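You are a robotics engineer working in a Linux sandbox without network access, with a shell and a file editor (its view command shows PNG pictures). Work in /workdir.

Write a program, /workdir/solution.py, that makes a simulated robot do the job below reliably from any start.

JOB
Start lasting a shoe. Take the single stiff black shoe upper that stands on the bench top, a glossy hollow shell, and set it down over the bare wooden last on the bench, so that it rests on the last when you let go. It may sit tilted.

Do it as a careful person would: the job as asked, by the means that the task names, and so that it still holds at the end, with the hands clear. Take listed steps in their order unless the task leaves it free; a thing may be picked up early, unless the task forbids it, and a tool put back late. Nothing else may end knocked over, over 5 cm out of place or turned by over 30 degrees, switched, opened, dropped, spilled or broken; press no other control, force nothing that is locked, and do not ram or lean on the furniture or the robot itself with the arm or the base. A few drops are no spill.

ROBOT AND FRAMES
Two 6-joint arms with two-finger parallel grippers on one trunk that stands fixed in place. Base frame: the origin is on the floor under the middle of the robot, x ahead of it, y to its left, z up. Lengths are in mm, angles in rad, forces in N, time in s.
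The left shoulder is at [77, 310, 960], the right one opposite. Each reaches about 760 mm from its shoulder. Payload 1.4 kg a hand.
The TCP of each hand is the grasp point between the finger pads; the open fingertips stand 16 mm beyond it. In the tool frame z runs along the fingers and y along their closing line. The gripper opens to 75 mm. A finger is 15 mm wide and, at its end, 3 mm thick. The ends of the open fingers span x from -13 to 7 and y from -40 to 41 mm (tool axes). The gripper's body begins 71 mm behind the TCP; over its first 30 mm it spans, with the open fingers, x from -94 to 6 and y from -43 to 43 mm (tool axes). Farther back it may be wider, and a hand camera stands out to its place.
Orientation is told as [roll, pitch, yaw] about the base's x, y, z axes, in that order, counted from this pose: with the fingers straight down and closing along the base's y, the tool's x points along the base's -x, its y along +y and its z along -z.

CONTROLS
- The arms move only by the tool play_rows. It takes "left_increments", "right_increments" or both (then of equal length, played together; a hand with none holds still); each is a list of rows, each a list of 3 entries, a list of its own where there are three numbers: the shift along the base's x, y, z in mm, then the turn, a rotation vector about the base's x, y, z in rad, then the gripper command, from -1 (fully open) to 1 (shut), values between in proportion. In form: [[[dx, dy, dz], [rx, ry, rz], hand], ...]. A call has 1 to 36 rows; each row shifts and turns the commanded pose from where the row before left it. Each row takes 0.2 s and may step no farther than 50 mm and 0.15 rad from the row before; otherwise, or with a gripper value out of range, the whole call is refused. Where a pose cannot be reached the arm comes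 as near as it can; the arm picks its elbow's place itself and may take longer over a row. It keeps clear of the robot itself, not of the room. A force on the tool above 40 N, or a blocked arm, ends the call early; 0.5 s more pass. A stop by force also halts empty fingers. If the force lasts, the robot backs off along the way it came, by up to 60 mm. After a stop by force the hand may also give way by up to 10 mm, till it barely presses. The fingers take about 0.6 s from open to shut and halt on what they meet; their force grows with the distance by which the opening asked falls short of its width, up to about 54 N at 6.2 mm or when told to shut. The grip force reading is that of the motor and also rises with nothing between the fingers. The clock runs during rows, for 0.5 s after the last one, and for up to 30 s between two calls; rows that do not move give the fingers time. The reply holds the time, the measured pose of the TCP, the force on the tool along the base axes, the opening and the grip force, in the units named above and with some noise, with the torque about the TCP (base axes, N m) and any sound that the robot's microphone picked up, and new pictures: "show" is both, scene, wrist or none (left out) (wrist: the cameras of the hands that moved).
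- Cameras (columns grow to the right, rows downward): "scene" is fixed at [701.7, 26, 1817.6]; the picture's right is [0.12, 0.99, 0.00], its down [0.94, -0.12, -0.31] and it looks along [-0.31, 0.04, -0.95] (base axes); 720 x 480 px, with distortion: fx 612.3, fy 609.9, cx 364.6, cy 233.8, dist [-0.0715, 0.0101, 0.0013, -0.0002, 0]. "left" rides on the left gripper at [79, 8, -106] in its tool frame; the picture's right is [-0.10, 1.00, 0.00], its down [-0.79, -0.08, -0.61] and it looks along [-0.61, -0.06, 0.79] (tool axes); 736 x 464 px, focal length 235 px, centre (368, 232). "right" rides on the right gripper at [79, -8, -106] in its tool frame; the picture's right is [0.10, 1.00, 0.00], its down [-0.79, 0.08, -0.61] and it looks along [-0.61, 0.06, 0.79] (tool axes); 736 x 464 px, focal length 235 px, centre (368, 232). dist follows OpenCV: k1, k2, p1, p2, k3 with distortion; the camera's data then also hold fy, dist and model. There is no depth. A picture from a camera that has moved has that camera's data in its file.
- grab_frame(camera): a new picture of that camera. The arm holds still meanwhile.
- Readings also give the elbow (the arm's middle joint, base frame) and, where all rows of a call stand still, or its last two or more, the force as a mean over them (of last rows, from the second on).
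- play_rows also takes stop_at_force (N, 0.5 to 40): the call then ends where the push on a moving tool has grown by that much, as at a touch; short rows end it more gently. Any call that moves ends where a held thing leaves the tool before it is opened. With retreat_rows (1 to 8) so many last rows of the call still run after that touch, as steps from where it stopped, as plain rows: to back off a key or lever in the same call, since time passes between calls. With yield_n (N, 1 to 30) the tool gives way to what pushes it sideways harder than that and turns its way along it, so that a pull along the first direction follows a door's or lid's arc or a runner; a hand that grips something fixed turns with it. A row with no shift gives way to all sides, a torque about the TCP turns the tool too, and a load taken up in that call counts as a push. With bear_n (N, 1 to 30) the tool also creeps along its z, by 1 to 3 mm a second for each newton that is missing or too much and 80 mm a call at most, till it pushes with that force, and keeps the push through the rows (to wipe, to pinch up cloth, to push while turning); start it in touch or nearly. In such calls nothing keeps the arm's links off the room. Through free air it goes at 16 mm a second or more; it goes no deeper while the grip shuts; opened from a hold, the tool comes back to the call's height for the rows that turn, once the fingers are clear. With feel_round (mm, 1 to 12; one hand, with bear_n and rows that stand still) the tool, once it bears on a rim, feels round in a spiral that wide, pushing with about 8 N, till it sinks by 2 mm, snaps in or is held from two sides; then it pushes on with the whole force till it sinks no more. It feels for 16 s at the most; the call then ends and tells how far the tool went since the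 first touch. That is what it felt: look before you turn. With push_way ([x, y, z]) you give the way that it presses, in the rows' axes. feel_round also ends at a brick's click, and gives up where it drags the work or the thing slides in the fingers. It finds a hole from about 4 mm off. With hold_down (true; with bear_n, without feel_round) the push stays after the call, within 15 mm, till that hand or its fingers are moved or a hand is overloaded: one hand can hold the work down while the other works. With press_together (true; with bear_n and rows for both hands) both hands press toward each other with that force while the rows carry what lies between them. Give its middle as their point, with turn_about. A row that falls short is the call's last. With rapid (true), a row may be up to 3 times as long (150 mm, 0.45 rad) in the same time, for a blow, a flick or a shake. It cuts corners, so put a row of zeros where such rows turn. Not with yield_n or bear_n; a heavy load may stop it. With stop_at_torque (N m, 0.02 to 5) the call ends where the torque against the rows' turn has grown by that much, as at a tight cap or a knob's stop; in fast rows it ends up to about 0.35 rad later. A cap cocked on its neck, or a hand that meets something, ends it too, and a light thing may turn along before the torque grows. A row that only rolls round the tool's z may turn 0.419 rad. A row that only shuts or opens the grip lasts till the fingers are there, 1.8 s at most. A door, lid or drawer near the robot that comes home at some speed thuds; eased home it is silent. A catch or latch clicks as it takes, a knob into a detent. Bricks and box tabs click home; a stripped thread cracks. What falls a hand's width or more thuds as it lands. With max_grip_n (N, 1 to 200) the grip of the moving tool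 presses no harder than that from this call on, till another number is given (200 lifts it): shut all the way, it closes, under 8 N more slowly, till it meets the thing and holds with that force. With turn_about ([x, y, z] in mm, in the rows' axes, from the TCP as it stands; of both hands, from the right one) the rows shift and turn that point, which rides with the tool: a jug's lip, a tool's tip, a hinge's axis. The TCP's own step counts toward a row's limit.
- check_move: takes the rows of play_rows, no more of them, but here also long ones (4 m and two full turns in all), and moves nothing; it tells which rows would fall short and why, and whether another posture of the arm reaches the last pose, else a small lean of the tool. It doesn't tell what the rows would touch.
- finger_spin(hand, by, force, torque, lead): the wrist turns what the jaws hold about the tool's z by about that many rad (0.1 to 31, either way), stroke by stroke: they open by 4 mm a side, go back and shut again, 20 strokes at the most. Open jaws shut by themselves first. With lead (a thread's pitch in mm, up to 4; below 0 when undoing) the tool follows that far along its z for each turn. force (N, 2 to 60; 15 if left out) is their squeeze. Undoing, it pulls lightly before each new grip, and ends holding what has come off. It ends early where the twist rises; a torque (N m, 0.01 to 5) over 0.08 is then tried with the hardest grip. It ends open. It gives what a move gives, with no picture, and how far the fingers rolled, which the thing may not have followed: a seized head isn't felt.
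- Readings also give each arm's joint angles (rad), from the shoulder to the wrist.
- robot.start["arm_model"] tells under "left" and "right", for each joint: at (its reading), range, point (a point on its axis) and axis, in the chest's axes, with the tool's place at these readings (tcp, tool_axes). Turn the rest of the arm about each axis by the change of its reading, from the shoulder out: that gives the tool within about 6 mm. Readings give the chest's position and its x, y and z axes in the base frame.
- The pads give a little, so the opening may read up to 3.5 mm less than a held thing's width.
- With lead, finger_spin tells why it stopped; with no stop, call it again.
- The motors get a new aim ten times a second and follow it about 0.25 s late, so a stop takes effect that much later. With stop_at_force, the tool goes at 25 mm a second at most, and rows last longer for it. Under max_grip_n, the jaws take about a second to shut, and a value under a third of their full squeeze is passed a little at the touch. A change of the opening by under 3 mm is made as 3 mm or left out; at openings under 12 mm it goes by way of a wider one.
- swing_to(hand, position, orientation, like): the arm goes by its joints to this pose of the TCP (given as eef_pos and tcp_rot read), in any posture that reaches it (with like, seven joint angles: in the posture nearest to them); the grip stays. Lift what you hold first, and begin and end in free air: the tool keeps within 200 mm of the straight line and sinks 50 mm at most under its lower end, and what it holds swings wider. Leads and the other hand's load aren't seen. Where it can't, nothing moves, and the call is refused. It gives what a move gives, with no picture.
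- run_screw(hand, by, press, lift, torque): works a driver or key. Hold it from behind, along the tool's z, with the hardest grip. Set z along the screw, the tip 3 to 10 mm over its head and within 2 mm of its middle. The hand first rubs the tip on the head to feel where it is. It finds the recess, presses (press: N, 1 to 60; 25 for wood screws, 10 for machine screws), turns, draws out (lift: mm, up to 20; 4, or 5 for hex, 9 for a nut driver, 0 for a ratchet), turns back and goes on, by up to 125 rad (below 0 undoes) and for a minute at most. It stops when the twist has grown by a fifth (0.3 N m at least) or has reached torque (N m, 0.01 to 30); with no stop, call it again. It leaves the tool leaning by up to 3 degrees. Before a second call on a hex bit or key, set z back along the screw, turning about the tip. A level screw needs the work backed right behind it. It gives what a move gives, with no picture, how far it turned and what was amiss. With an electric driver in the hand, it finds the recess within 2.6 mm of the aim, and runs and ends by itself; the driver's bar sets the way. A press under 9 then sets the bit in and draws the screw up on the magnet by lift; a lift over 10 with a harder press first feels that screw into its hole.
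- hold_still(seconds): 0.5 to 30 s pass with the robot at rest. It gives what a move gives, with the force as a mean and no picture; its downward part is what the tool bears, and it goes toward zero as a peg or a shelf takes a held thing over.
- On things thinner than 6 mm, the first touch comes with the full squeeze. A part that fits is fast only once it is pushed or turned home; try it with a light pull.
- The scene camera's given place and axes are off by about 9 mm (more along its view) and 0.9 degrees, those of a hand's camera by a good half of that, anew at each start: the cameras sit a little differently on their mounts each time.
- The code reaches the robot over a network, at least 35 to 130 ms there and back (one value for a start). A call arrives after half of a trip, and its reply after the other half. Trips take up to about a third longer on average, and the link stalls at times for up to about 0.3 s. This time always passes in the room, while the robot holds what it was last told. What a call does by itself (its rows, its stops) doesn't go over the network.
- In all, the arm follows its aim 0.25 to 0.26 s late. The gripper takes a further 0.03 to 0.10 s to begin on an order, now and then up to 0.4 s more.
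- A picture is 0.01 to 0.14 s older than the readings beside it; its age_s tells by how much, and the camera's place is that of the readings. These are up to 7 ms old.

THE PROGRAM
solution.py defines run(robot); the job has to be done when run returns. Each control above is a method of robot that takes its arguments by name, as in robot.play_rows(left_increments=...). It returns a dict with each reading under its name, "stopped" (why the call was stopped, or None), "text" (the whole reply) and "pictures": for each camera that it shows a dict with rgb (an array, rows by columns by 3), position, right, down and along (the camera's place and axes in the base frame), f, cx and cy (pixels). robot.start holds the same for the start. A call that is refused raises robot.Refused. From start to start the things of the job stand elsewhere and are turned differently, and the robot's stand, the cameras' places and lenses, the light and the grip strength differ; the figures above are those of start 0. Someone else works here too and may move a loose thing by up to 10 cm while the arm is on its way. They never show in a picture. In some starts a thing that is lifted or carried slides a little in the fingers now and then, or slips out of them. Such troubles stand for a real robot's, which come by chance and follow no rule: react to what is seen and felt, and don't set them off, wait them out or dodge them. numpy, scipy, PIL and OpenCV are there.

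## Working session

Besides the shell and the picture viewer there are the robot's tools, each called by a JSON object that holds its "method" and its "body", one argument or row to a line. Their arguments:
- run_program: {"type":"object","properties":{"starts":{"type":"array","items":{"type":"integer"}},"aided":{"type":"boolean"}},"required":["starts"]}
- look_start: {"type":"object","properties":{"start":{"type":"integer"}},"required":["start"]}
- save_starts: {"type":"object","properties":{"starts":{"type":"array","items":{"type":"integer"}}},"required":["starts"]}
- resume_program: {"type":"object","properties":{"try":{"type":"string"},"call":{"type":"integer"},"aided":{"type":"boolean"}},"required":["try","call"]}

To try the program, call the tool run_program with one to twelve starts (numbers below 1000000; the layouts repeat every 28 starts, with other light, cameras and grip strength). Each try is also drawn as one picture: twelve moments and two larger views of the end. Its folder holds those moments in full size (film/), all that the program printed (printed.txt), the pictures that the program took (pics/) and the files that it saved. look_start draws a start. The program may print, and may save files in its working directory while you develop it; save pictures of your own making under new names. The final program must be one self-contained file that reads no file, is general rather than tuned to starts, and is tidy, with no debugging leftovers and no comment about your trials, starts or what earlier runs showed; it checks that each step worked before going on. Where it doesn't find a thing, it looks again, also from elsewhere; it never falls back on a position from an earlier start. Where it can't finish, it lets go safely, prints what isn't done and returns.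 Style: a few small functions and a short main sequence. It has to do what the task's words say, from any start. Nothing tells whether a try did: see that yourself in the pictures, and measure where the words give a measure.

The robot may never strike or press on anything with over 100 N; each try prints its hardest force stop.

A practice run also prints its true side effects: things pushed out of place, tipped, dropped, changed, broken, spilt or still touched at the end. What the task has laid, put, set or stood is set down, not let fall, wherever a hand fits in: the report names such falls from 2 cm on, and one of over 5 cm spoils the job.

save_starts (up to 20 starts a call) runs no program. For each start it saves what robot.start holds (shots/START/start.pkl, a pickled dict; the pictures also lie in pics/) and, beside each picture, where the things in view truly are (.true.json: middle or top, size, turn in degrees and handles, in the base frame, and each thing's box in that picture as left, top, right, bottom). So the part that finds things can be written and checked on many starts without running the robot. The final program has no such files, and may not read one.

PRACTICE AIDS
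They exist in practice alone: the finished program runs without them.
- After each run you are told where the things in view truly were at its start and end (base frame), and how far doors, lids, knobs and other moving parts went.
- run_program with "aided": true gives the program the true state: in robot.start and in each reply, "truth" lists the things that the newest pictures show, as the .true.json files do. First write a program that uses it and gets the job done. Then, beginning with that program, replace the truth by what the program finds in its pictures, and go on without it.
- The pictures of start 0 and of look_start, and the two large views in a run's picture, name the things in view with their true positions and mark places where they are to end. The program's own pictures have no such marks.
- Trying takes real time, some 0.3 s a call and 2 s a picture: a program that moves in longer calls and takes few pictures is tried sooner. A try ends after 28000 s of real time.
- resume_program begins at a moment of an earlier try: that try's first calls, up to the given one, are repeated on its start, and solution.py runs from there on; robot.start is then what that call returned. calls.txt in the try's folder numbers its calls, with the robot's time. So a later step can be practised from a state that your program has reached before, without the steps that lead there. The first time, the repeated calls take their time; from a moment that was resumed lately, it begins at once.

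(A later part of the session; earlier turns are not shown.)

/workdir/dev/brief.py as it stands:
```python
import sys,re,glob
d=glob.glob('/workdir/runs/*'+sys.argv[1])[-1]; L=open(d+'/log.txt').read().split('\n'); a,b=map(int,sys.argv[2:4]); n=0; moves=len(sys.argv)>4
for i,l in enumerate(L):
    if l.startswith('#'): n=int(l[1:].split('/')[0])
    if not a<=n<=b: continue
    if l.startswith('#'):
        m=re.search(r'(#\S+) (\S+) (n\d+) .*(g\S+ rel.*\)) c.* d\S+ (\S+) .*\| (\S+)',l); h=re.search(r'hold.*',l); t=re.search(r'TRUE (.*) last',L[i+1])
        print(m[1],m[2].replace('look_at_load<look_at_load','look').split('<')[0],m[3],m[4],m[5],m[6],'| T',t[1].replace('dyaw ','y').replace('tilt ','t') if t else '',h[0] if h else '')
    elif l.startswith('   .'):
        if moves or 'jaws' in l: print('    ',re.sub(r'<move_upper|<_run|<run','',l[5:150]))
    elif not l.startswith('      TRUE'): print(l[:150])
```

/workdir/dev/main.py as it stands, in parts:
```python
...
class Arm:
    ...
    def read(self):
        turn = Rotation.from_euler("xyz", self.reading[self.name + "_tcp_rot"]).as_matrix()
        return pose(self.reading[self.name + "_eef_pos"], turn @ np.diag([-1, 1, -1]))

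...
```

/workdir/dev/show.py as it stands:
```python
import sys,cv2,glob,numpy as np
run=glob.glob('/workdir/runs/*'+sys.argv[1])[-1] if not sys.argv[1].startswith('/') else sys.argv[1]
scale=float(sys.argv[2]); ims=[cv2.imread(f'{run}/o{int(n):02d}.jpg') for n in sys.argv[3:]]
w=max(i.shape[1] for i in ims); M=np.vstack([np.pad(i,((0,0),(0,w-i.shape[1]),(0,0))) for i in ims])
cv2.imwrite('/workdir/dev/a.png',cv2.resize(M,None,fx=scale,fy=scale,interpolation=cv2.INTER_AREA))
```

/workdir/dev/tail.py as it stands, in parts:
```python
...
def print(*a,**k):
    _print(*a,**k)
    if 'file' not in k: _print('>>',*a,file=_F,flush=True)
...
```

```bash
cd /workdir/dev; for s in 84422 85216 85997; do echo == $s; python3 - $s <<'EOF'
import sys
L=open('/workdir/runs/035_start%s/log.txt'%sys.argv[1]).read().split('\n'); n=0
for l in L:
    if l.startswith('#'): n=int(l[1:].split('/')[0])
    if l.startswith(('>>','PLAN')): print(n,l[:80])
EOF
done; python3 heel2.py 035 | cut -c1-130
```

```text
== 84422
1 PLAN left 19 (545 40 800|0 0 90) near/far 385 665
13 PLAN right 19 None near/far 385 665
16 >> Setback: the upper is not between the fingers
19 PLAN left 15 (485 40 800|0 0 120) near/far 385 665
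29 PLAN right 18 None near/far 385 665
45 >> The upper rests on the last.
== 85216
1 PLAN left 59 (485 160 800|0 0 120) near/far 385 655
3 >> Setback: the upper was not found
5 PLAN left 60 (485 200 800|0 0 120) near/far 385 650
16 PLAN left 14 None near/far 385 650
28 PLAN left 14 None near/far 385 655
43 >> The upper rests on the last.
== 85997
1 PLAN left 32 (545 0 800|0 0 135) near/far 445 745
13 PLAN right 19 None near/far 435 735
44 >> Setback: the upper has come along with the hand
48 PLAN left 67 (540 0 800|0 0 60) near/far 440 735
58 PLAN right 67 None near/far 440 735
74 >> The upper rests on the last.
 86190 p6  (14  5.0 48|  7 15  2.0)[-102 -2.5 83] (15  5.4 47| 10 16  2.1)[-101 -2.5 84] >4 (15  5.5 47| 10 16  2.5)[-101 -3.2 85]
 85611 p11 (14  5.6 47|  7 16  2.3)[-103 -2.5 83] (14  4.6 45|  5 16  1.9)[-102 -2.7 82] >4 (14  4.6 45|  5 16  1.7)[-102 -2.1 82]
 84225 p12 (15  5.2 46|  7 15  1.3)[-101 -1.0 82] (16  5.3 45|  9 16  1.1)[-101 -0.5 82] >4 (17  4.9 45|  9 16 -0.2)[ -99  1.7 83]
 84028 p13 (14  6.6 46|  7 16  1.9)[-102 -0.7 83] (15  6.7 45|  8 17  1.6)[-101 -0.0 83] >4 (15  7.1 45|  7 17  1.8)[-101 -0.1 83]
 85018 p13 (14  9.2 45|  7 15  0.5)[-103  4.7 80] (15  7.6 45|  9 16  0.1)[-102  3.8 82] >4 (14  7.0 45| 10 16  0.1)[-102  3.1 82]
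 85414 p13 (14  6.4 46|  6 16  1.5)[-102  0.0 83] (15  6.3 44|  7 15  1.7)[-101 -0.6 78] >4 (16  6.5 44|  8 15  1.7)[-100 -0.5 79]
 85216 p14 (14  7.0 46|  6 15  1.9)[-102 -0.3 82] (18  0.8 44| 30 15  2.3)[ -99 -8.5 78] >1 
 85216 p14 (14  9.7 44|  7 15  1.4)[-102  3.4 80] (15  8.5 44|  8 16  1.0)[-101  3.0 81] >4 (16  8.4 44|  8 16  1.1)[-100  2.7 81]
 84621 p15 (13  6.6 48|  7 16  0.5)[-103  2.1 84] (14  6.7 46|  9 16  0.7)[-103  1.7 83] >4 (14  5.9 46|  9 17  1.8)[-102 -1.2 84]
 84819 p15 (15  7.7 45|  7 16  1.2)[-102  1.9 82] (16  7.9 46|  5 16  1.7)[-100  1.1 83] >4 (15  8.3 46|  5 16  2.2)[-101  0.4 82]
 85808 p15 (13  7.0 47|  6 16  0.5)[-103  2.6 84] (14  7.0 45|  7 16  0.3)[-102  2.9 81] >4 (14  7.4 45|  8 16  1.2)[-102  1.5 82]
 84422 p18 (14  7.1 48|  6 16  0.5)[-103  2.7 84] (14  6.1 48|  9 16  0.3)[-103  1.8 84] >4 (14  6.0 47|  9 16  0.3)[-103  1.7 84]
 85997 p19 (13  8.8 44|  7 16  1.3)[-104  2.7 81] (13  9.1 44| -1 16  1.4)[-103  3.4 81] >2 (13  9.1 41|-10 16  0.9)[-103  5.0 79]
 85997 p19 (15  6.3 47|  6 15  0.7)[-102  1.4 83] (15  5.8 44| 10 16  1.1)[-101  0.0 81] >4 (18 10.5 40|-14 18  2.4)[ -97  3.8 81]
 85997 p19 (15  4.9 46|  6 15  0.3)[-102  1.0 82] (15  3.9 44|  8 16  0.6)[-101 -0.9 80] >4 (15  3.9 43|  8 16  0.7)[-102 -1.0 80]
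 85997 p67 (14  5.2 45|  6 16  0.8)[-102  0.1 82] (15  4.7 44| 11 16  1.0)[-101 -1.0 82] >4 (15  4.8 44| 11 17  0.7)[-101 -0.3 82]
```

```bash
cd /workdir/dev; python3 brief.py 035_start84422 13 18 m | cut -c1-170; echo; python3 brief.py 035_start85216 2 4 | cut -c1-170; grep "^#[23]/" ../runs/035_start85216/log.txt | cut -c1-200; echo; python3 brief.py 035_start85997 28 48 | cut -c1-170
```

```text
#13/76 survey n1 g0.00 rel(222 -176 3|-0 -0 -19) 0.87 0.89 | T  
PLAN right 19 None near/far 385 665
     77 85.5 jaws<pick r 3 [237.3, -248.7, 1108.0] F [1.2, -2.0, 1.0] w 25.2 0.0 
     78 89.8 swing<pick r 19 [525.6, 6.8, 968.7] F [-9.0, -10.3, -2.0] w 25.2 0.1 
     79 91.2 move<pick r 4 [521.6, 21.7, 919.1] F [2.7, 1.9, 2.3] w 25.2 0.0 
#14/82 pick n1 g0.00 rel(223 -176 3|-0 -0 -19) 0.96 0.94 | T  
     83 92.9 move<pick r 3 [554.7, 3.6, 891.6] F [-6.9, -6.5, 0.6] w 25.2 0.0 
#15/86 pick n1 g0.00 rel(222 -176 3|-0 -0 -19) 0.99 0.97 | T  
     87 94.4 move<creep<pick r 3 [554.6, 2.1, 888.4] F [0.3, 1.1, -1.1] w 25.2 0.0 
     88 96.0 move<creep<pick r 5 [563.2, 0.9, 881.1] F [-6.2, -5.0, 1.2] w 25.2 0.0 
     89 97.5 move<creep<pick r 5 [577.1, -1.4, 871.0] F [-6.2, -5.7, 0.5] w 25.2 0.0 
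     90 98.9 move<creep<pick r 4 [587.9, 0.2, 863.3] F [-6.6, -7.2, 0.6] w 25.2 0.1 
#16/93 pick n1 g0.00 rel(222 -176 3|-0 -0 -19) 0.99 0.87 | T  
     94 101.6 jaws<shut<lift r 3 [589.3, 0.5, 865.1] F [-4.0, -4.0, 0.6] w 1.8 14.7 
     95 103.4 move<lift<pick r 6 [587.3, -2.2, 888.5] F [0.0, 0.8, -2.5] w 4.7 0.6 
>> Setback: the upper is not between the fingers
     96 104.8 jaws<let_go<clear_hands r 3 [587.7, -1.2, 890.4] F [-1.4, 0.4, -2.8] w 24.8 0.1 
#17/99 caught n1 g0.00 rel(217 -185 3|-0 -0 -25) 1.00 0.91 | T  
     100 106.6 move<creep<let_go r 4 [576.3, 4.0, 890.5] F [6.2, 5.5, -0.6] w 24.8 0.1 
     101 107.9 move<creep<let_go r 4 [567.5, 5.8, 890.4] F [6.4, 5.3, -0.7] w 24.8 0.1 
#18/104 caught n1 g0.00 rel(218 -185 3|-0 -1 -26) 1.00 0.88 | T  
     105 110.5 jaws<shut<let_go r 3 [566.5, 5.7, 889.4] F [4.4, 4.6, -0.7] w 0.0 31.7 
     106 111.8 move<let_go<clear_hands r 4 [567.5, 8.3, 963.9] F [-3.1, -4.7, -2.9] w 0.0 31.3 
     107 112.6 swing<survey l 1 [239.6, 250.4, 1107.4] F [1.2, -0.7, 0.4] w 74.9 0.1 
     108 117.2 swing<survey r 20 [240.2, -250.5, 1107.0] F [0.3, -1.0, 0.3] w 74.9 0.0 

#2/15 pick n1 g0.00 rel(253 -99 1|0 -0 -27) 0.85 1.00 | T  
#3/19 pick n7 g0.00 rel(305 -142 1|0 -0 -27) 0.41 1.00 | T  
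>> Setback: the upper was not found
     20 27.7 jaws<let_go<clear_hands l 3 [547.4, 79.7, 890.9] F [-4.9, 1.9, 1.0] w 24.2 0.1 
#4/23 caught n7 g0.00 rel(285 -124 1|0 -0 -14) 0.27 0.96 | T  
     24 31.3 jaws<shut<let_go l 3 [548.9, 79.3, 890.6] F [-4.4, 1.2, 0.2] w 0.0 42.2 
#2/15 pick n1 0s U(547 136 800|0 0 76) g0.00 rel(253 -99 1|0 -0 -27) c[253, -99, 30] d1/1 0.85 s700/700 l630/639 r479/581 | 1.00 s589/589 l0/0 r687/687
#3/19 pick n7 1s U(575 194 800|0 0 76) g0.00 rel(305 -142 1|0 -0 -27) c[305, -142, 30] d64/4 0.41 s538/559 l42/246 r60/254 | 1.00 s587/587 l37/37 r687/687 ! the upper was not found

#28/155 set_down n1 g0.02 rel(15 6 54|6 16 -0) 0.99 0.88 | T  hold(0 3 10|-2 -10 -4)
#29/162 set_down n2 g0.02 rel(15 6 47|6 15 1) 1.00 0.80 | T  hold(-0 3 10|-2 -11 -4)
     163 162.4 jaws<stays<settle r 3 [561.4, -362.1, 883.9] F [0.5, -0.7, 2.1] w 5.8 0.0 
#30/166 stays n2 g0.00 rel(15 6 44|10 16 1) 0.99 0.71 | T  
     167 164.1 jaws<stays<settle r 3 [561.4, -362.1, 883.7] F [-2.1, -1.9, 0.7] w 11.7 0.1 
#31/170 stays n2 g0.00 rel(15 6 43|10 16 1) 0.99 0.76 | T  
     171 165.8 jaws<stays<settle r 3 [561.4, -362.0, 883.7] F [-2.2, -1.3, 0.0] w 16.6 0.0 
#32/174 stays n1 g0.00 rel(15 6 43|11 17 1) 1.00 0.80 | T  
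     175 167.5 jaws<stays<settle r 3 [561.4, -362.0, 883.6] F [-2.6, 0.4, 1.2] w 24.6 0.6 
#33/178 stays n1 g0.00 rel(18 11 40|-14 18 2) 0.92 0.86 | T  
     179 170.7 jaws<shut<lift r 3 [561.4, -361.9, 883.5] F [-3.0, -1.0, 1.6] w 1.9 19.8 
#34/183 lift n1 g0.02 rel(24 18 85|7 14 4) 0.99 0.89 | T  hold(8 3 26|-2 -8 -3)
#35/188 set_down n1 g0.01 rel(15 7 79|7 15 1) 0.99 0.91 | T  hold(8 3 26|-2 -7 -3)
#36/193 set_down n1 g0.01 rel(15 5 55|7 15 1) 0.99 0.80 | T  hold(8 3 25|-1 -7 -3)
#37/200 set_down n2 g0.02 rel(15 5 46|6 15 0) 1.00 0.70 | T  hold(7 3 26|-2 -8 -3)
     201 186.3 jaws<stays<settle r 3 [559.2, -378.0, 874.6] F [-1.2, -0.4, 0.8] w 5.8 0.0 
#38/204 stays n2 g0.00 rel(15 4 44|8 16 1) 0.98 0.76 | T  
     205 188.0 jaws<stays<settle r 3 [559.2, -378.0, 874.6] F [-1.0, -0.2, 1.2] w 11.7 0.1 
#39/208 stays n2 g0.00 rel(15 4 44|8 16 1) 0.98 0.66 | T  
     209 189.8 jaws<stays<settle r 3 [559.2, -377.9, 874.5] F [-1.1, -1.0, 1.2] w 16.6 0.0 
#40/212 stays n2 g0.00 rel(15 4 43|8 16 1) 1.00 0.64 | T  
     213 191.6 jaws<stays<settle r 3 [559.2, -377.9, 874.4] F [0.0, -0.8, 1.1] w 24.6 0.2 
#41/216 stays n2 g0.00 rel(15 4 43|8 16 1) 0.99 0.74 | T  
     217 193.4 jaws<let_go r 3 [559.1, -377.9, 874.3] F [-1.2, 0.5, 0.3] w 24.6 0.1 
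#42/220 caught n2 g0.00 rel(15 4 43|8 16 1) 1.00 0.61 | T  
#43/228 caught n2 g0.00 rel(26 21 57|-21 19 4) 0.91 0.88 | T  
#44/236 caught n7 g0.00 rel(46 68 79|-23 18 11) 0.23 0.84 | T  
     237 213.2 jaws<shut<let_go r 3 [532.4, -278.4, 947.7] F [-0.7, -1.1, -0.5] w 4.6 18.6 
>> Setback: the upper has come along with the hand
#45/241 put_back n1 g0.00 rel(189 137 21|-5 8 -20) 1.00 1.00 | T  hold(-5 4 13|-5 -32 -8)
     246 227.5 jaws<let_go<clear_hands r 3 [563.8, -148.3, 822.8] F [2.1, 2.1, -0.6] w 25.3 0.1 
#46/249 caught n1 g0.00 rel(189 145 -1|-0 -0 -20) 1.00 0.98 | T  
#47/257 caught n1 g0.00 rel(189 148 -1|-0 0 -22) 0.95 0.98 | T  
     258 238.1 jaws<shut<let_go r 3 [559.3, -109.9, 865.2] F [-1.6, -1.7, -0.4] w 0.0 29.1 
#48/264 survey n21 g0.00 rel(190 148 -1|-0 0 -22) 0.74 0.92 | T  
PLAN left 67 (540 0 800|0 0 60) near/far 440 735
     265 252.9 jaws<pick l 3 [237.3, 250.9, 1108.1] F [0.2, -0.5, 0.7] w 26.6 0.0 
```

```bash
cd /workdir/dev; python3 brief.py 035_start85997 13 27 | cut -c1-170; python3 brief.py 035_start85997 41 44 m | cut -c1-170;  python3 show.py 035_start85997 0.6 32 33 42 43
```

```text
#13/78 survey n1 g0.00 rel(188 219 -2|0 0 90) 0.85 0.98 | T  
PLAN right 19 None near/far 435 735
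     79 89.9 jaws<pick r 3 [237.0, -250.7, 1106.6] F [0.5, -0.2, 0.8] w 24.0 0.0 
#14/84 pick n1 g0.00 rel(187 218 -2|0 0 91) 0.98 1.00 | T  
#15/88 pick n1 g0.00 rel(187 218 -2|0 0 91) 0.99 1.00 | T  
#16/96 pick n1 g0.00 rel(187 219 -2|0 0 91) 1.00 1.00 | T  
     97 107.1 jaws<shut<lift r 3 [610.4, -33.9, 842.8] F [-2.0, -1.2, 1.1] w 1.9 10.7 
#17/101 lift n1 g0.04 rel(194 224 25|-1 -2 88) 0.98 1.00 | T  hold(0 1 -3|-2 1 -4)
#18/105 carry n1 g0.02 rel(134 148 88|1 5 31) 0.95 0.96 | T  hold(0 2 -5|-3 -5 -3)
#19/109 carry n1 g0.01 rel(69 67 87|1 10 6) 0.95 0.91 | T  hold(1 2 -8|-3 -13 -3)
#20/113 carry n1 g0.01 rel(12 6 99|0 1 -1) 0.94 0.96 | T  hold(-0 2 -8|-3 -13 -4)
#21/120 set_down n1 g0.00 rel(13 7 81|7 15 1) 0.95 0.89 | T  hold(-0 2 -8|-3 -13 -4)
#22/125 set_down n2 g0.00 rel(16 7 55|7 15 1) 0.95 0.71 | T  hold(0 2 -9|-3 -13 -4)
#23/132 set_down n2 g0.01 rel(13 9 44|7 16 1) 0.95 0.63 | T  hold(0 2 -9|-2 -13 -4)
     133 141.9 jaws<stays<settle r 3 [552.8, -349.6, 895.0] F [2.6, -0.2, 0.7] w 5.8 0.0 
#24/136 stays n2 g0.00 rel(13 9 44|-1 16 1) 0.96 0.64 | T  
     137 143.9 jaws<stays<settle r 3 [552.8, -349.6, 894.9] F [1.1, -0.6, 0.6] w 11.7 0.0 
#25/140 stays n2 g0.00 rel(13 9 41|-10 16 1) 0.98 0.74 | T  
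     141 146.0 jaws<shut<lift r 3 [553.0, -348.6, 894.5] F [1.0, -0.1, -0.6] w 1.8 19.7 
#26/145 lift n1 g0.02 rel(19 24 90|7 13 3) 0.98 0.94 | T  hold(0 3 10|-2 -10 -4)
#27/150 set_down n1 g0.02 rel(14 9 82|7 15 2) 1.00 0.85 | T  hold(1 3 10|-2 -10 -3)
#41/216 stays n2 g0.00 rel(15 4 43|8 16 1) 0.99 0.74 | T  
     217 193.4 jaws<let_go r 3 [559.1, -377.9, 874.3] F [-1.2, 0.5, 0.3] w 24.6 0.1 
#42/220 caught n2 g0.00 rel(15 4 43|8 16 1) 1.00 0.61 | T  
     221 195.9 move<creep<let_go r 7 [558.8, -369.5, 881.3] F [-0.4, -1.3, -2.2] w 24.8 0.5 
     222 197.3 move<creep<let_go r 4 [558.1, -360.0, 891.7] F [-4.3, -2.1, -2.4] w 24.8 0.3 
     223 198.7 move<creep<let_go r 4 [557.5, -350.3, 902.2] F [1.5, 1.1, -1.6] w 24.8 0.3 
     224 200.2 move<creep<let_go r 5 [556.5, -341.9, 910.4] F [-4.1, -0.8, -1.9] w 24.8 0.4 
     225 201.6 move<creep<let_go r 4 [554.7, -333.7, 916.8] F [-4.5, -2.1, -2.2] w 24.8 0.7 
#43/228 caught n2 g0.00 rel(26 21 57|-21 19 4) 0.91 0.88 | T  
     229 203.7 move<creep<let_go r 5 [551.2, -322.1, 924.2] F [-0.3, -1.0, -2.3] w 24.8 0.3 
     230 205.1 move<creep<let_go r 4 [546.4, -311.5, 930.6] F [5.9, 1.1, 0.6] w 24.8 0.1 
     231 206.5 move<creep<let_go r 4 [540.8, -299.9, 931.6] F [-0.3, -1.3, -1.2] w 24.8 0.1 
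     232 207.8 move<creep<let_go r 4 [537.3, -288.6, 940.1] F [-1.4, -1.2, -2.4] w 24.8 0.1 
     233 209.2 move<creep<let_go r 4 [531.1, -278.0, 942.2] F [-0.7, 0.1, -2.4] w 24.8 0.5 
#44/236 caught n7 g0.00 rel(46 68 79|-23 18 11) 0.23 0.84 | T  
     237 213.2 jaws<shut<let_go r 3 [532.4, -278.4, 947.7] F [-0.7, -1.1, -0.5] w 4.6 18.6 
>> Setback: the upper has come along with the hand
     238 220.0 move<put_back<clear_hands r 30 [575.0, -142.7, 860.0] F [-7.9, -6.2, 2.7] w 5.0 18.9 
```

View /workdir/dev/a.png

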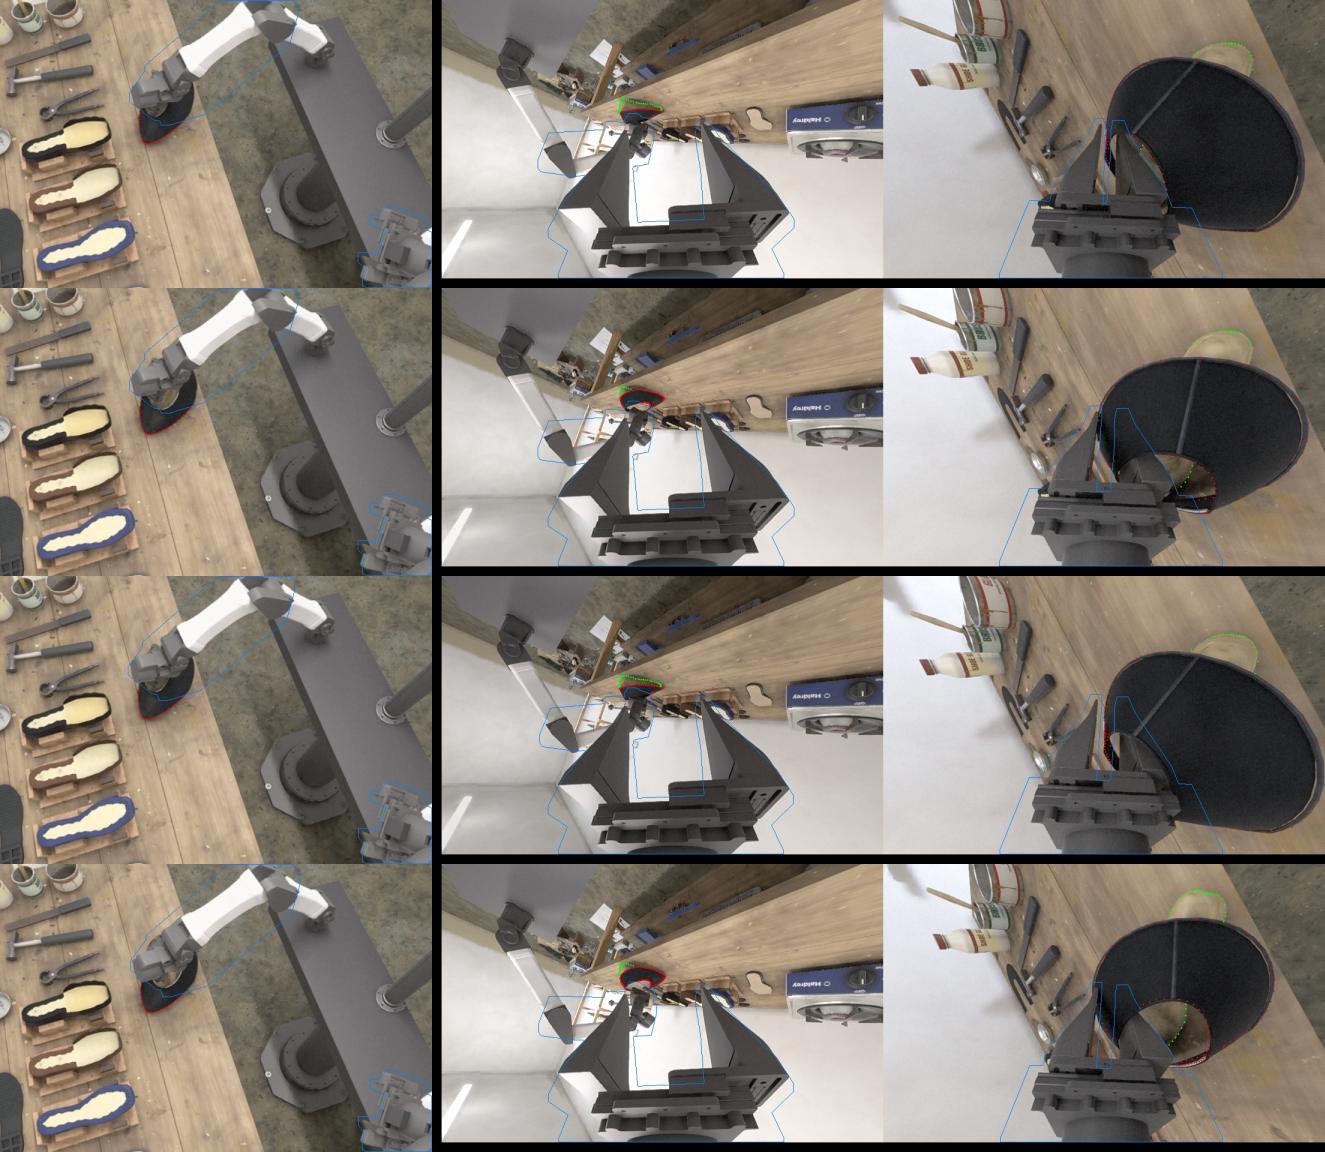

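```bash
cd /workdir/dev && wc -l main.py && sed -n 1,330p main.py
```

```text
970 main.py
"""Set the stiff black shoe upper down over the wooden last, toe over toe.

Both things are found by fitting their outlines to the pictures. One hand pinches the
upper's wall at the opening and carries it while the other hand's camera watches. Where
no single pinch reaches both places, the upper is set on the bench and taken anew.
Poses are 4 x 4 matrices in the base frame; a thing's own x runs from heel to toe.
"""
from contextlib import suppress
from copy import copy
from dataclasses import dataclass, replace
from itertools import combinations, product

import cv2
import numpy as np
from scipy.interpolate import CubicSpline
from scipy.linalg import block_diag
from scipy.ndimage import map_coordinates, zoom
from scipy.spatial import KDTree
from scipy.spatial.transform import Rotation

BENCH = 800.0            # height of the bench top
LOW = 30.0               # the upper travels this far over bare bench
BACK_ROW = 135.0         # height kept over the things at the back of the bench
JAWS_APART = 0.33        # gripper command for an opening of 25 mm
GRIP_FORCE = 15          # N
ENOUGH = 0.04            # the least margin to a joint's limit with which a move is planned, in rad
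ROUNDS = 14              # of looking and moving the upper, at the most
SIDE = {"left": 1, "right": -1}


class Setback(Exception):
    """A step did not work out."""


# ---------------------------------------------------------------- poses

def pose(position=(0, 0, 0), turn=(0, 0, 0)):
    """A pose from a position and a rotation vector or matrix."""
    T = np.eye(4)
    T[:3, :3] = (Rotation.from_matrix if np.ndim(turn) == 2 else Rotation.from_rotvec)(turn).as_matrix()
    T[:3, 3] = position
    return T


def level(x, y, yaw):
    """The pose of a thing standing on the bench; arrays give many poses."""
    T = np.tile(np.eye(4), np.broadcast(x, y, yaw).shape + (1, 1))
    T[..., 0, 0], T[..., 0, 1], T[..., 1, 0], T[..., 1, 1] = np.cos(yaw), -np.sin(yaw), np.sin(yaw), np.cos(yaw)
    T[..., 0, 3], T[..., 1, 3], T[..., 2, 3] = x, y, BENCH
    return T


def heading(T):
    return np.arctan2(T[..., 1, 0], T[..., 0, 0])


def below(T):
    """The pose on the bench under T."""
    return level(T[..., 0, 3], T[..., 1, 3], heading(T))


def apply(T, points):
    """The points at pose T; many poses give many sets of points."""
    return points @ np.swapaxes(T[..., :3, :3], -1, -2) + (T[:3, 3] if T.ndim == 2 else T[..., None, :3, 3])


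def nudge(T, step):
    """T shifted and turned about its own origin; step is a shift and a rotation vector."""
    return pose(T[:3, 3] + step[:3], pose(turn=step[3:])[:3, :3] @ T[:3, :3])


def between(A, B):
    """The step that nudges A onto B."""
    return np.r_[B[:3, 3] - A[:3, 3], Rotation.from_matrix(B[:3, :3] @ A[:3, :3].T).as_rotvec()]


def raised(T, height):
    T = T.copy()
    T[..., 2, 3] += height
    return T


def size(step):
    """How far a step moves the ends of a shoe, in mm."""
    return np.linalg.norm(step[:3]) + 100 * np.linalg.norm(step[3:])


def stands(T):
    return size(between(T, below(T))) < 6


def unit(v):
    return v / np.linalg.norm(v)


# ---------------------------------------------------------------- shapes

# The upper's wall runs straight from its lower rim to its top rim: 16 stations from the toe round the left.
LOWER_RIM, TOP_RIM = (CubicSpline(range(17), rim + rim[:1], bc_type="periodic") for rim in (
    [(122, -4, 1), (108, 20, 2), (82, 41, 2), (46, 61, 2), (6, 76, 1), (-29, 81, 2), (-73, 68, 5),
     (-109, 39, 5), (-122, -3, 4), (-113, -46, 6), (-81, -75, 10), (-44, -81, 19), (-8, -73, 27),
     (41, -60, 20), (78, -47, 10), (109, -26, 3)],
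    [(39, -3, 35), (34, 10, 38), (24, 20, 40), (7, 28, 43), (-13, 31, 48), (-35, 29, 52), (-61, 22, 53),
     (-85, 10, 56), (-95, -6, 58), (-86, -22, 56), (-64, -37, 52), (-35, -46, 51), (-8, -48, 46),
     (15, -43, 42), (32, -31, 37), (39, -16, 35)]))

# Cross-sections of the last: x, its lean, middle y, half width, its taper, bottom z, top z.
LAST_SECTIONS = np.array([
    (-117, 7, 2, 0, 0, 4, 63), (-115, 10, 2, 15, 8, 3, 76), (-98, 3, 1, 31, 18, -2, 79),
    (-63, 0, 0, 34, 19, -4, 79), (-22, 4, -4, 34, 18, -3, 75), (10, 0, -3, 40, 17, -4, 58),
    (44, 0, 0, 44, 9, -6, 40), (81, 1, 2, 39, 8, -3, 31), (107, 1, 3, 30, 5, -2, 26),
    (116, 0, 3, 19, 7, 4, 20), (117, 0, 5, 1, 0, 11, 11)])

# The outline of a finger as its hand's camera sees it, from the pad's face round the tip to its back.
FINGER = np.array([(-39, 1.7, -24), (-23, 0.3, -7.5), (-5.3, 0.5, 16.8), (6.9, 0.3, 16.3), (7.8, 2.8, 14.7),
                   (8.5, 7, -12.5), (8, 16, -33)])

MIDDLE, HEEL = np.array([0, 0, 29]), LOWER_RIM(8)  # of the upper
SEAT = pose((14, 5.9, 46), (0.11, 0.27, 0.01))  # the upper resting on the last, in the last's frame
SET_WITHIN = np.array([2.2, 1.2, 2.2, 0.025, 0.03, 0.035])  # how closely it is set there


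def upper_mesh():
    s, t = np.arange(64) / 4, np.linspace(0, 1, 4)[:, None, None]
    return (1 - t) * LOWER_RIM(s) + t * TOP_RIM(s)


def last_mesh():
    sections = CubicSpline(range(11), LAST_SECTIONS, bc_type="natural")(np.linspace(0, 10, 31))
    x, lean, y, width, taper, bottom, top = sections.T[..., None]
    around = np.arange(20) * np.pi / 10
    across, up = (np.sign(v) * np.abs(v) ** 0.7 for v in (np.cos(around), np.sin(around)))
    t = (1 + up) / 2
    return np.stack([x + lean * t, y + (width - taper * t) * across, np.maximum(bottom + (top - bottom) * t, 0)], -1)


def box(xs, ys, zs):
    return np.array(list(product(xs, ys, zs)), float)


def hand_parts(opening):
    """Convex pieces of a hand in its tool frame: fingers, body, wrist and camera."""
    neck = box((-22, 6), (0, 7), (-10,))
    finger = np.r_[neck, box((-7, 7), (0, 3), (16,))], np.r_[neck, box((-88, 0), (0, 26), (-57, -71))]
    return [(part + (0, opening / 2, 0)) * (1, side, 1) for part in finger for side in (1, -1)] + [
        box((-90, 4), (-44, 44), (-71, -101)), box((-85, -3), (-40, 40), (-101, -210)),
        box((-20, 40, 100), (-14, 14), (-100, -130))]


def pinch(station, lean, face):
    """The tool's pose on the upper with the wall between the pads, leaning along the wall."""
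    down = LOWER_RIM(station) - TOP_RIM(station)
    normal = unit(np.cross(down, 0.7 * TOP_RIM(station, 1) + 0.3 * LOWER_RIM(station, 1)))
    down = unit(np.cross(TOP_RIM(station, 1), normal))
    y, z = face * normal, apply(pose(turn=normal * lean), down)
    return pose(TOP_RIM(station) + down * (3 + 8 * np.cos(lean)) - 8 * z, np.c_[np.cross(y, z), y, z])


def clearance(thing, tools):
    """How near the open hand comes to the thing at each of these tool poses, up to 15 mm."""
    points = apply(np.linalg.inv(thing.pose) @ tools, HAND_SKIN)
    return np.minimum(SKIN[thing.name].query(points, distance_upper_bound=15)[0].min(-1), 15)


def room(thing, tools):
    """The least clearance on the way into each of these pinches."""
    return np.min([clearance(thing, tools @ pose((0, 0, -back))) for back in (0, 12, 24)], 0)


def open_pinches():
    """The pinches that the open hand can slide into, with their room and their give."""
    choices = np.array(list(product(GIVE, np.radians(range(-50, 41, 10)), (1, -1))))
    pinches = np.array([pinch(*choice) for choice in choices])
    gaps = room(Thing("upper", np.eye(4)), pinches)
    return pinches[gaps > 7.5], gaps[gaps > 7.5], np.array([GIVE[station] for station in choices[gaps > 7.5, 0]])


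@dataclass(frozen=True)
class Thing:
    """The upper or the last. Pinched at grip, the upper flattens along the closing line by the share give."""

    name: str
    pose: np.ndarray
    grip: np.ndarray = None
    give: float = 0.0

    def surface(self):
        points = apply(self.pose, MESH[self.name])
        return points + self.give * self.flattening(points)

    def flattening(self, points):
        if self.grip is None:
            return 0 * points
        _, across, _, origin = (self.pose @ self.grip)[:3].T
        return ((origin - points) @ across)[..., None] * across


MESH = {"upper": upper_mesh(), "last": last_mesh()}
SKIN = {name: KDTree(zoom(np.concatenate([mesh, mesh[:, :1]], 1), (60 / len(mesh), 3, 1), order=1).reshape(-1, 3))
        for name, mesh in MESH.items()}
RIM, HAND = LOWER_RIM(range(16)), np.concatenate(hand_parts(25))
HAND_SKIN = np.concatenate([np.linspace(a, b, int(np.linalg.norm(a - b) / 6) + 2)
                            for part in hand_parts(25)[:5] for a, b in combinations(part, 2)])

# Stations at which the wall may be pinched, and the share by which that flattens the upper.
GIVE = {3.9: 0, 5.4: 0, 10.5: 0, 3.5: 0.12, 4.5: 0.3, 5: 0.3, 6: 0.3, 6.5: 0.3, 9: 0.3, 9.7: 0.12, 11: 0.2, 11.5: 0.2}
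PINCHES, PINCH_ROOM, PINCH_GIVE = open_pinches()
STAND_OFF = pose((0, 0, -42))    # from a pinch: the fingertips just clear of the rim
LOOK_OFF = pose((-20, 0, -95))   # from a pinch: the upper in full view of the hand's camera


# ---------------------------------------------------------------- arms

class Arm:
    """One arm. Its methods take true poses; error is what the pictures add to its readings."""

    UPRIGHT = np.array([-0.14, -0.45, 1.71, 1.21, 0.96, -0.63])  # drawn back, the fingers before the wall
    REST = np.array([-0.14, -0.45, 1.71, 1.51, 0.96, -0.63])  # drawn back, the camera on the bench
    SLACK = np.array([25, 25, 25, 0.07, 0.07, 0.07])  # the most that the soft joints trail their command
    FRICTION = np.array([4, 12, 6, 5, 4, 4]) / 1000  # how far friction keeps each joint behind its command
    GAUGE = 264.0, 245.0, 60.0, 73.9  # upper arm, forearm, its offset, wrist

    def __init__(self, robot, name):
        self.robot, self.name, self.side = robot, name, SIDE[name]
        self.limits = np.delete(robot.start["arm_model"][name]["range"], 2, 0)
        self.shoulder = np.array([60.0, 300.0 * self.side, 960.0])
        self.reading, self.error, self.grip = robot.start, np.zeros(6), -1.0
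        self.load = None  # from reaching for the upper till drawn back from it: the tool's pose on it
        self.command, self.lag = self.read(), np.zeros(6)

    def read(self):
        turn = Rotation.from_euler("xyz", self.reading[self.name + "_tcp_rot"]).as_matrix()
        return pose(self.reading[self.name + "_eef_pos"], turn @ np.diag([-1, 1, -1]))

    def tool(self):
        return nudge(self.read(), self.error)

    def solve(self, T):
        """Joint angles for tool poses, and their least margin to a limit (negative: out of reach)."""
        upper, fore, offset, hand = self.GAUGE
        x, y, z = (T[..., :3, k] for k in range(3))
        wrist = T[..., :3, 3] - 44 * x - 166.3 * z - self.shoulder
        swing = np.arctan2(wrist[..., 1], wrist[..., 0])
        c, s = np.cos(swing), np.sin(swing)
        dip = np.arctan2(-z[..., 2], z[..., 0] * c + z[..., 1] * s)
        yaw = np.arcsin(np.clip(z[..., 1] * c - z[..., 0] * s, -1, 1))
        up = np.stack([c * np.sin(dip), s * np.sin(dip), np.cos(dip)], -1)
        roll = np.arctan2((y * up).sum(-1), -(x * up).sum(-1))
        out = np.hypot(wrist[..., 0], wrist[..., 1]) - 20 - hand * np.cos(dip)
        high = wrist[..., 2] + hand * np.sin(dip)
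        lower = np.hypot(fore, offset)
        spare = upper + lower - 8 - np.hypot(out, high)  # the elbow is never quite straightened
        span = upper + lower - 8 - np.maximum(spare, 0)
        lift = np.arctan2(out, high) - np.arccos(np.clip((upper**2 + span**2 - lower**2) / (2 * upper * span), -1, 1))
        bend = np.arccos(np.clip((span**2 - upper**2 - lower**2) / (2 * upper * lower), -1, 1)) + np.arctan2(offset, fore)
        q = np.stack([-self.side * swing, lift, bend, dip + np.pi / 2 - lift - bend,
                      np.pi / 2 + self.side * yaw, -self.side * roll], -1)
        margin = np.minimum(q - self.limits[:, 0], self.limits[:, 1] - q).min(-1)
        return q, np.minimum(margin - 0.02, spare / 150)

    def forward(self, q):
        upper, fore, offset, hand = self.GAUGE
        return (pose(self.shoulder, (0, 0, -self.side * q[0])) @ pose((20, 0, 0), (0, q[1], 0))
                @ pose((0, 0, upper), (0, q[2] - np.pi / 2, 0)) @ pose((fore, 0, offset), (0, q[3], 0))
                @ pose((hand, 0, 0), (0, 0, self.side * (q[4] - np.pi / 2)))
                @ pose(turn=(-self.side * q[5], 0, 0)) @ pose((166.3, 0, -44), (0, np.pi / 2, 0)))

    def within_limits(self, q):
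        return np.clip(q, self.limits[:, 0] + 0.02, self.limits[:, 1] - 0.02)

    def nearest(self, T):
        """T, or a pose near it that the arm can take."""
        return self.forward(self.within_limits(self.solve(T)[0]))

    def play(self, commands, pace, **options):
        """Send the tool through commanded poses, pace mm a row at the most."""
        rows = []
        for T in map(self.nearest, commands):
            step = between(self.command, T)
            count = max(1, int(np.ceil(max(np.linalg.norm(step[:3]), 300 * np.linalg.norm(step[3:])) / pace)))
            rows += [[(step[:3] / count).tolist(), (step[3:] / count).tolist(), self.grip]] * count
            self.lag = np.clip(self.lag + self.solve(T)[0] - self.solve(self.command)[0], -self.FRICTION, self.FRICTION)
            self.command = T
        for first in range(0, len(rows), 36):
            self.reading = self.robot.play_rows(**{self.name + "_increments": rows[first:first + 36]}, **options)
            if self.reading["stopped"] or "out of reach" in self.reading["text"]:
                self.command = self.read()
                raise Setback(f"the {self.name} arm was stopped: {self.reading['stopped'] or 'out of reach'}")

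    def move(self, poses, pace=25):
        """Move through true poses, as steps from where the tool is now; joints that turn back are led by their friction."""
        slack = np.clip(between(self.read(), self.command), -self.SLACK, self.SLACK)
        aims = np.array([nudge(T, slack - self.error) for T in (self.tool(), *poses)])
        q, lag, commands = self.solve(aims)[0], self.lag, []
        for k, turn in enumerate(np.diff(q, axis=0)):
            lag = np.clip(lag + 4 * turn, -self.FRICTION, self.FRICTION)
            lead = between(self.forward(q[k]), self.forward(q[k] + lag - self.lag))
            commands += [nudge(T, lead) for T in aims[k + (k > 0):k + 2]]
        self.play(commands, pace)

    def creep(self, T):
        """Move straight to a true pose, in short legs that each make good the one before."""
        start = self.tool()
        step = between(start, T)
        for share in np.linspace(0, 1, int(size(step) / 14) + 2)[1:]:
            self.move([nudge(start, share * step)], 5)

    def swing(self, q):
        """Move by the joints, through free air."""
        start, q = self.solve(self.command)[0], self.within_limits(q)
        way = np.array([self.forward(v) for v in np.linspace(start, q, int(np.abs(q - start).max() / 0.07) + 2)])
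        lowest = apply(way, HAND)[..., 2].min(-1)
        self.play(raised(way, np.maximum(lowest[[0, -1]].min() - lowest, 0))[1:], 42)

    def jaws(self, grip):
        self.grip = grip
        self.play([self.command] * 3, 1, max_grip_n=GRIP_FORCE)

    def opening(self):
        return self.reading[self.name + "_grip_width"]

    def holds(self):
        return self.grip == 1 and self.opening() > 0.25 and self.reading[self.name + "_grasp_force"] > 4

    def parts(self):
        """Convex pieces of the hand and the forearm, in the base frame."""
        parts = [apply(self.tool(), part) for part in hand_parts(self.opening())]
        link = box((-45, 45), (-45, 45), (-45, 60))
        return parts + [np.r_[link + self.reading[self.name + "_elbow"], link + apply(self.tool(), np.array([-44, 0, -200]))]]
```

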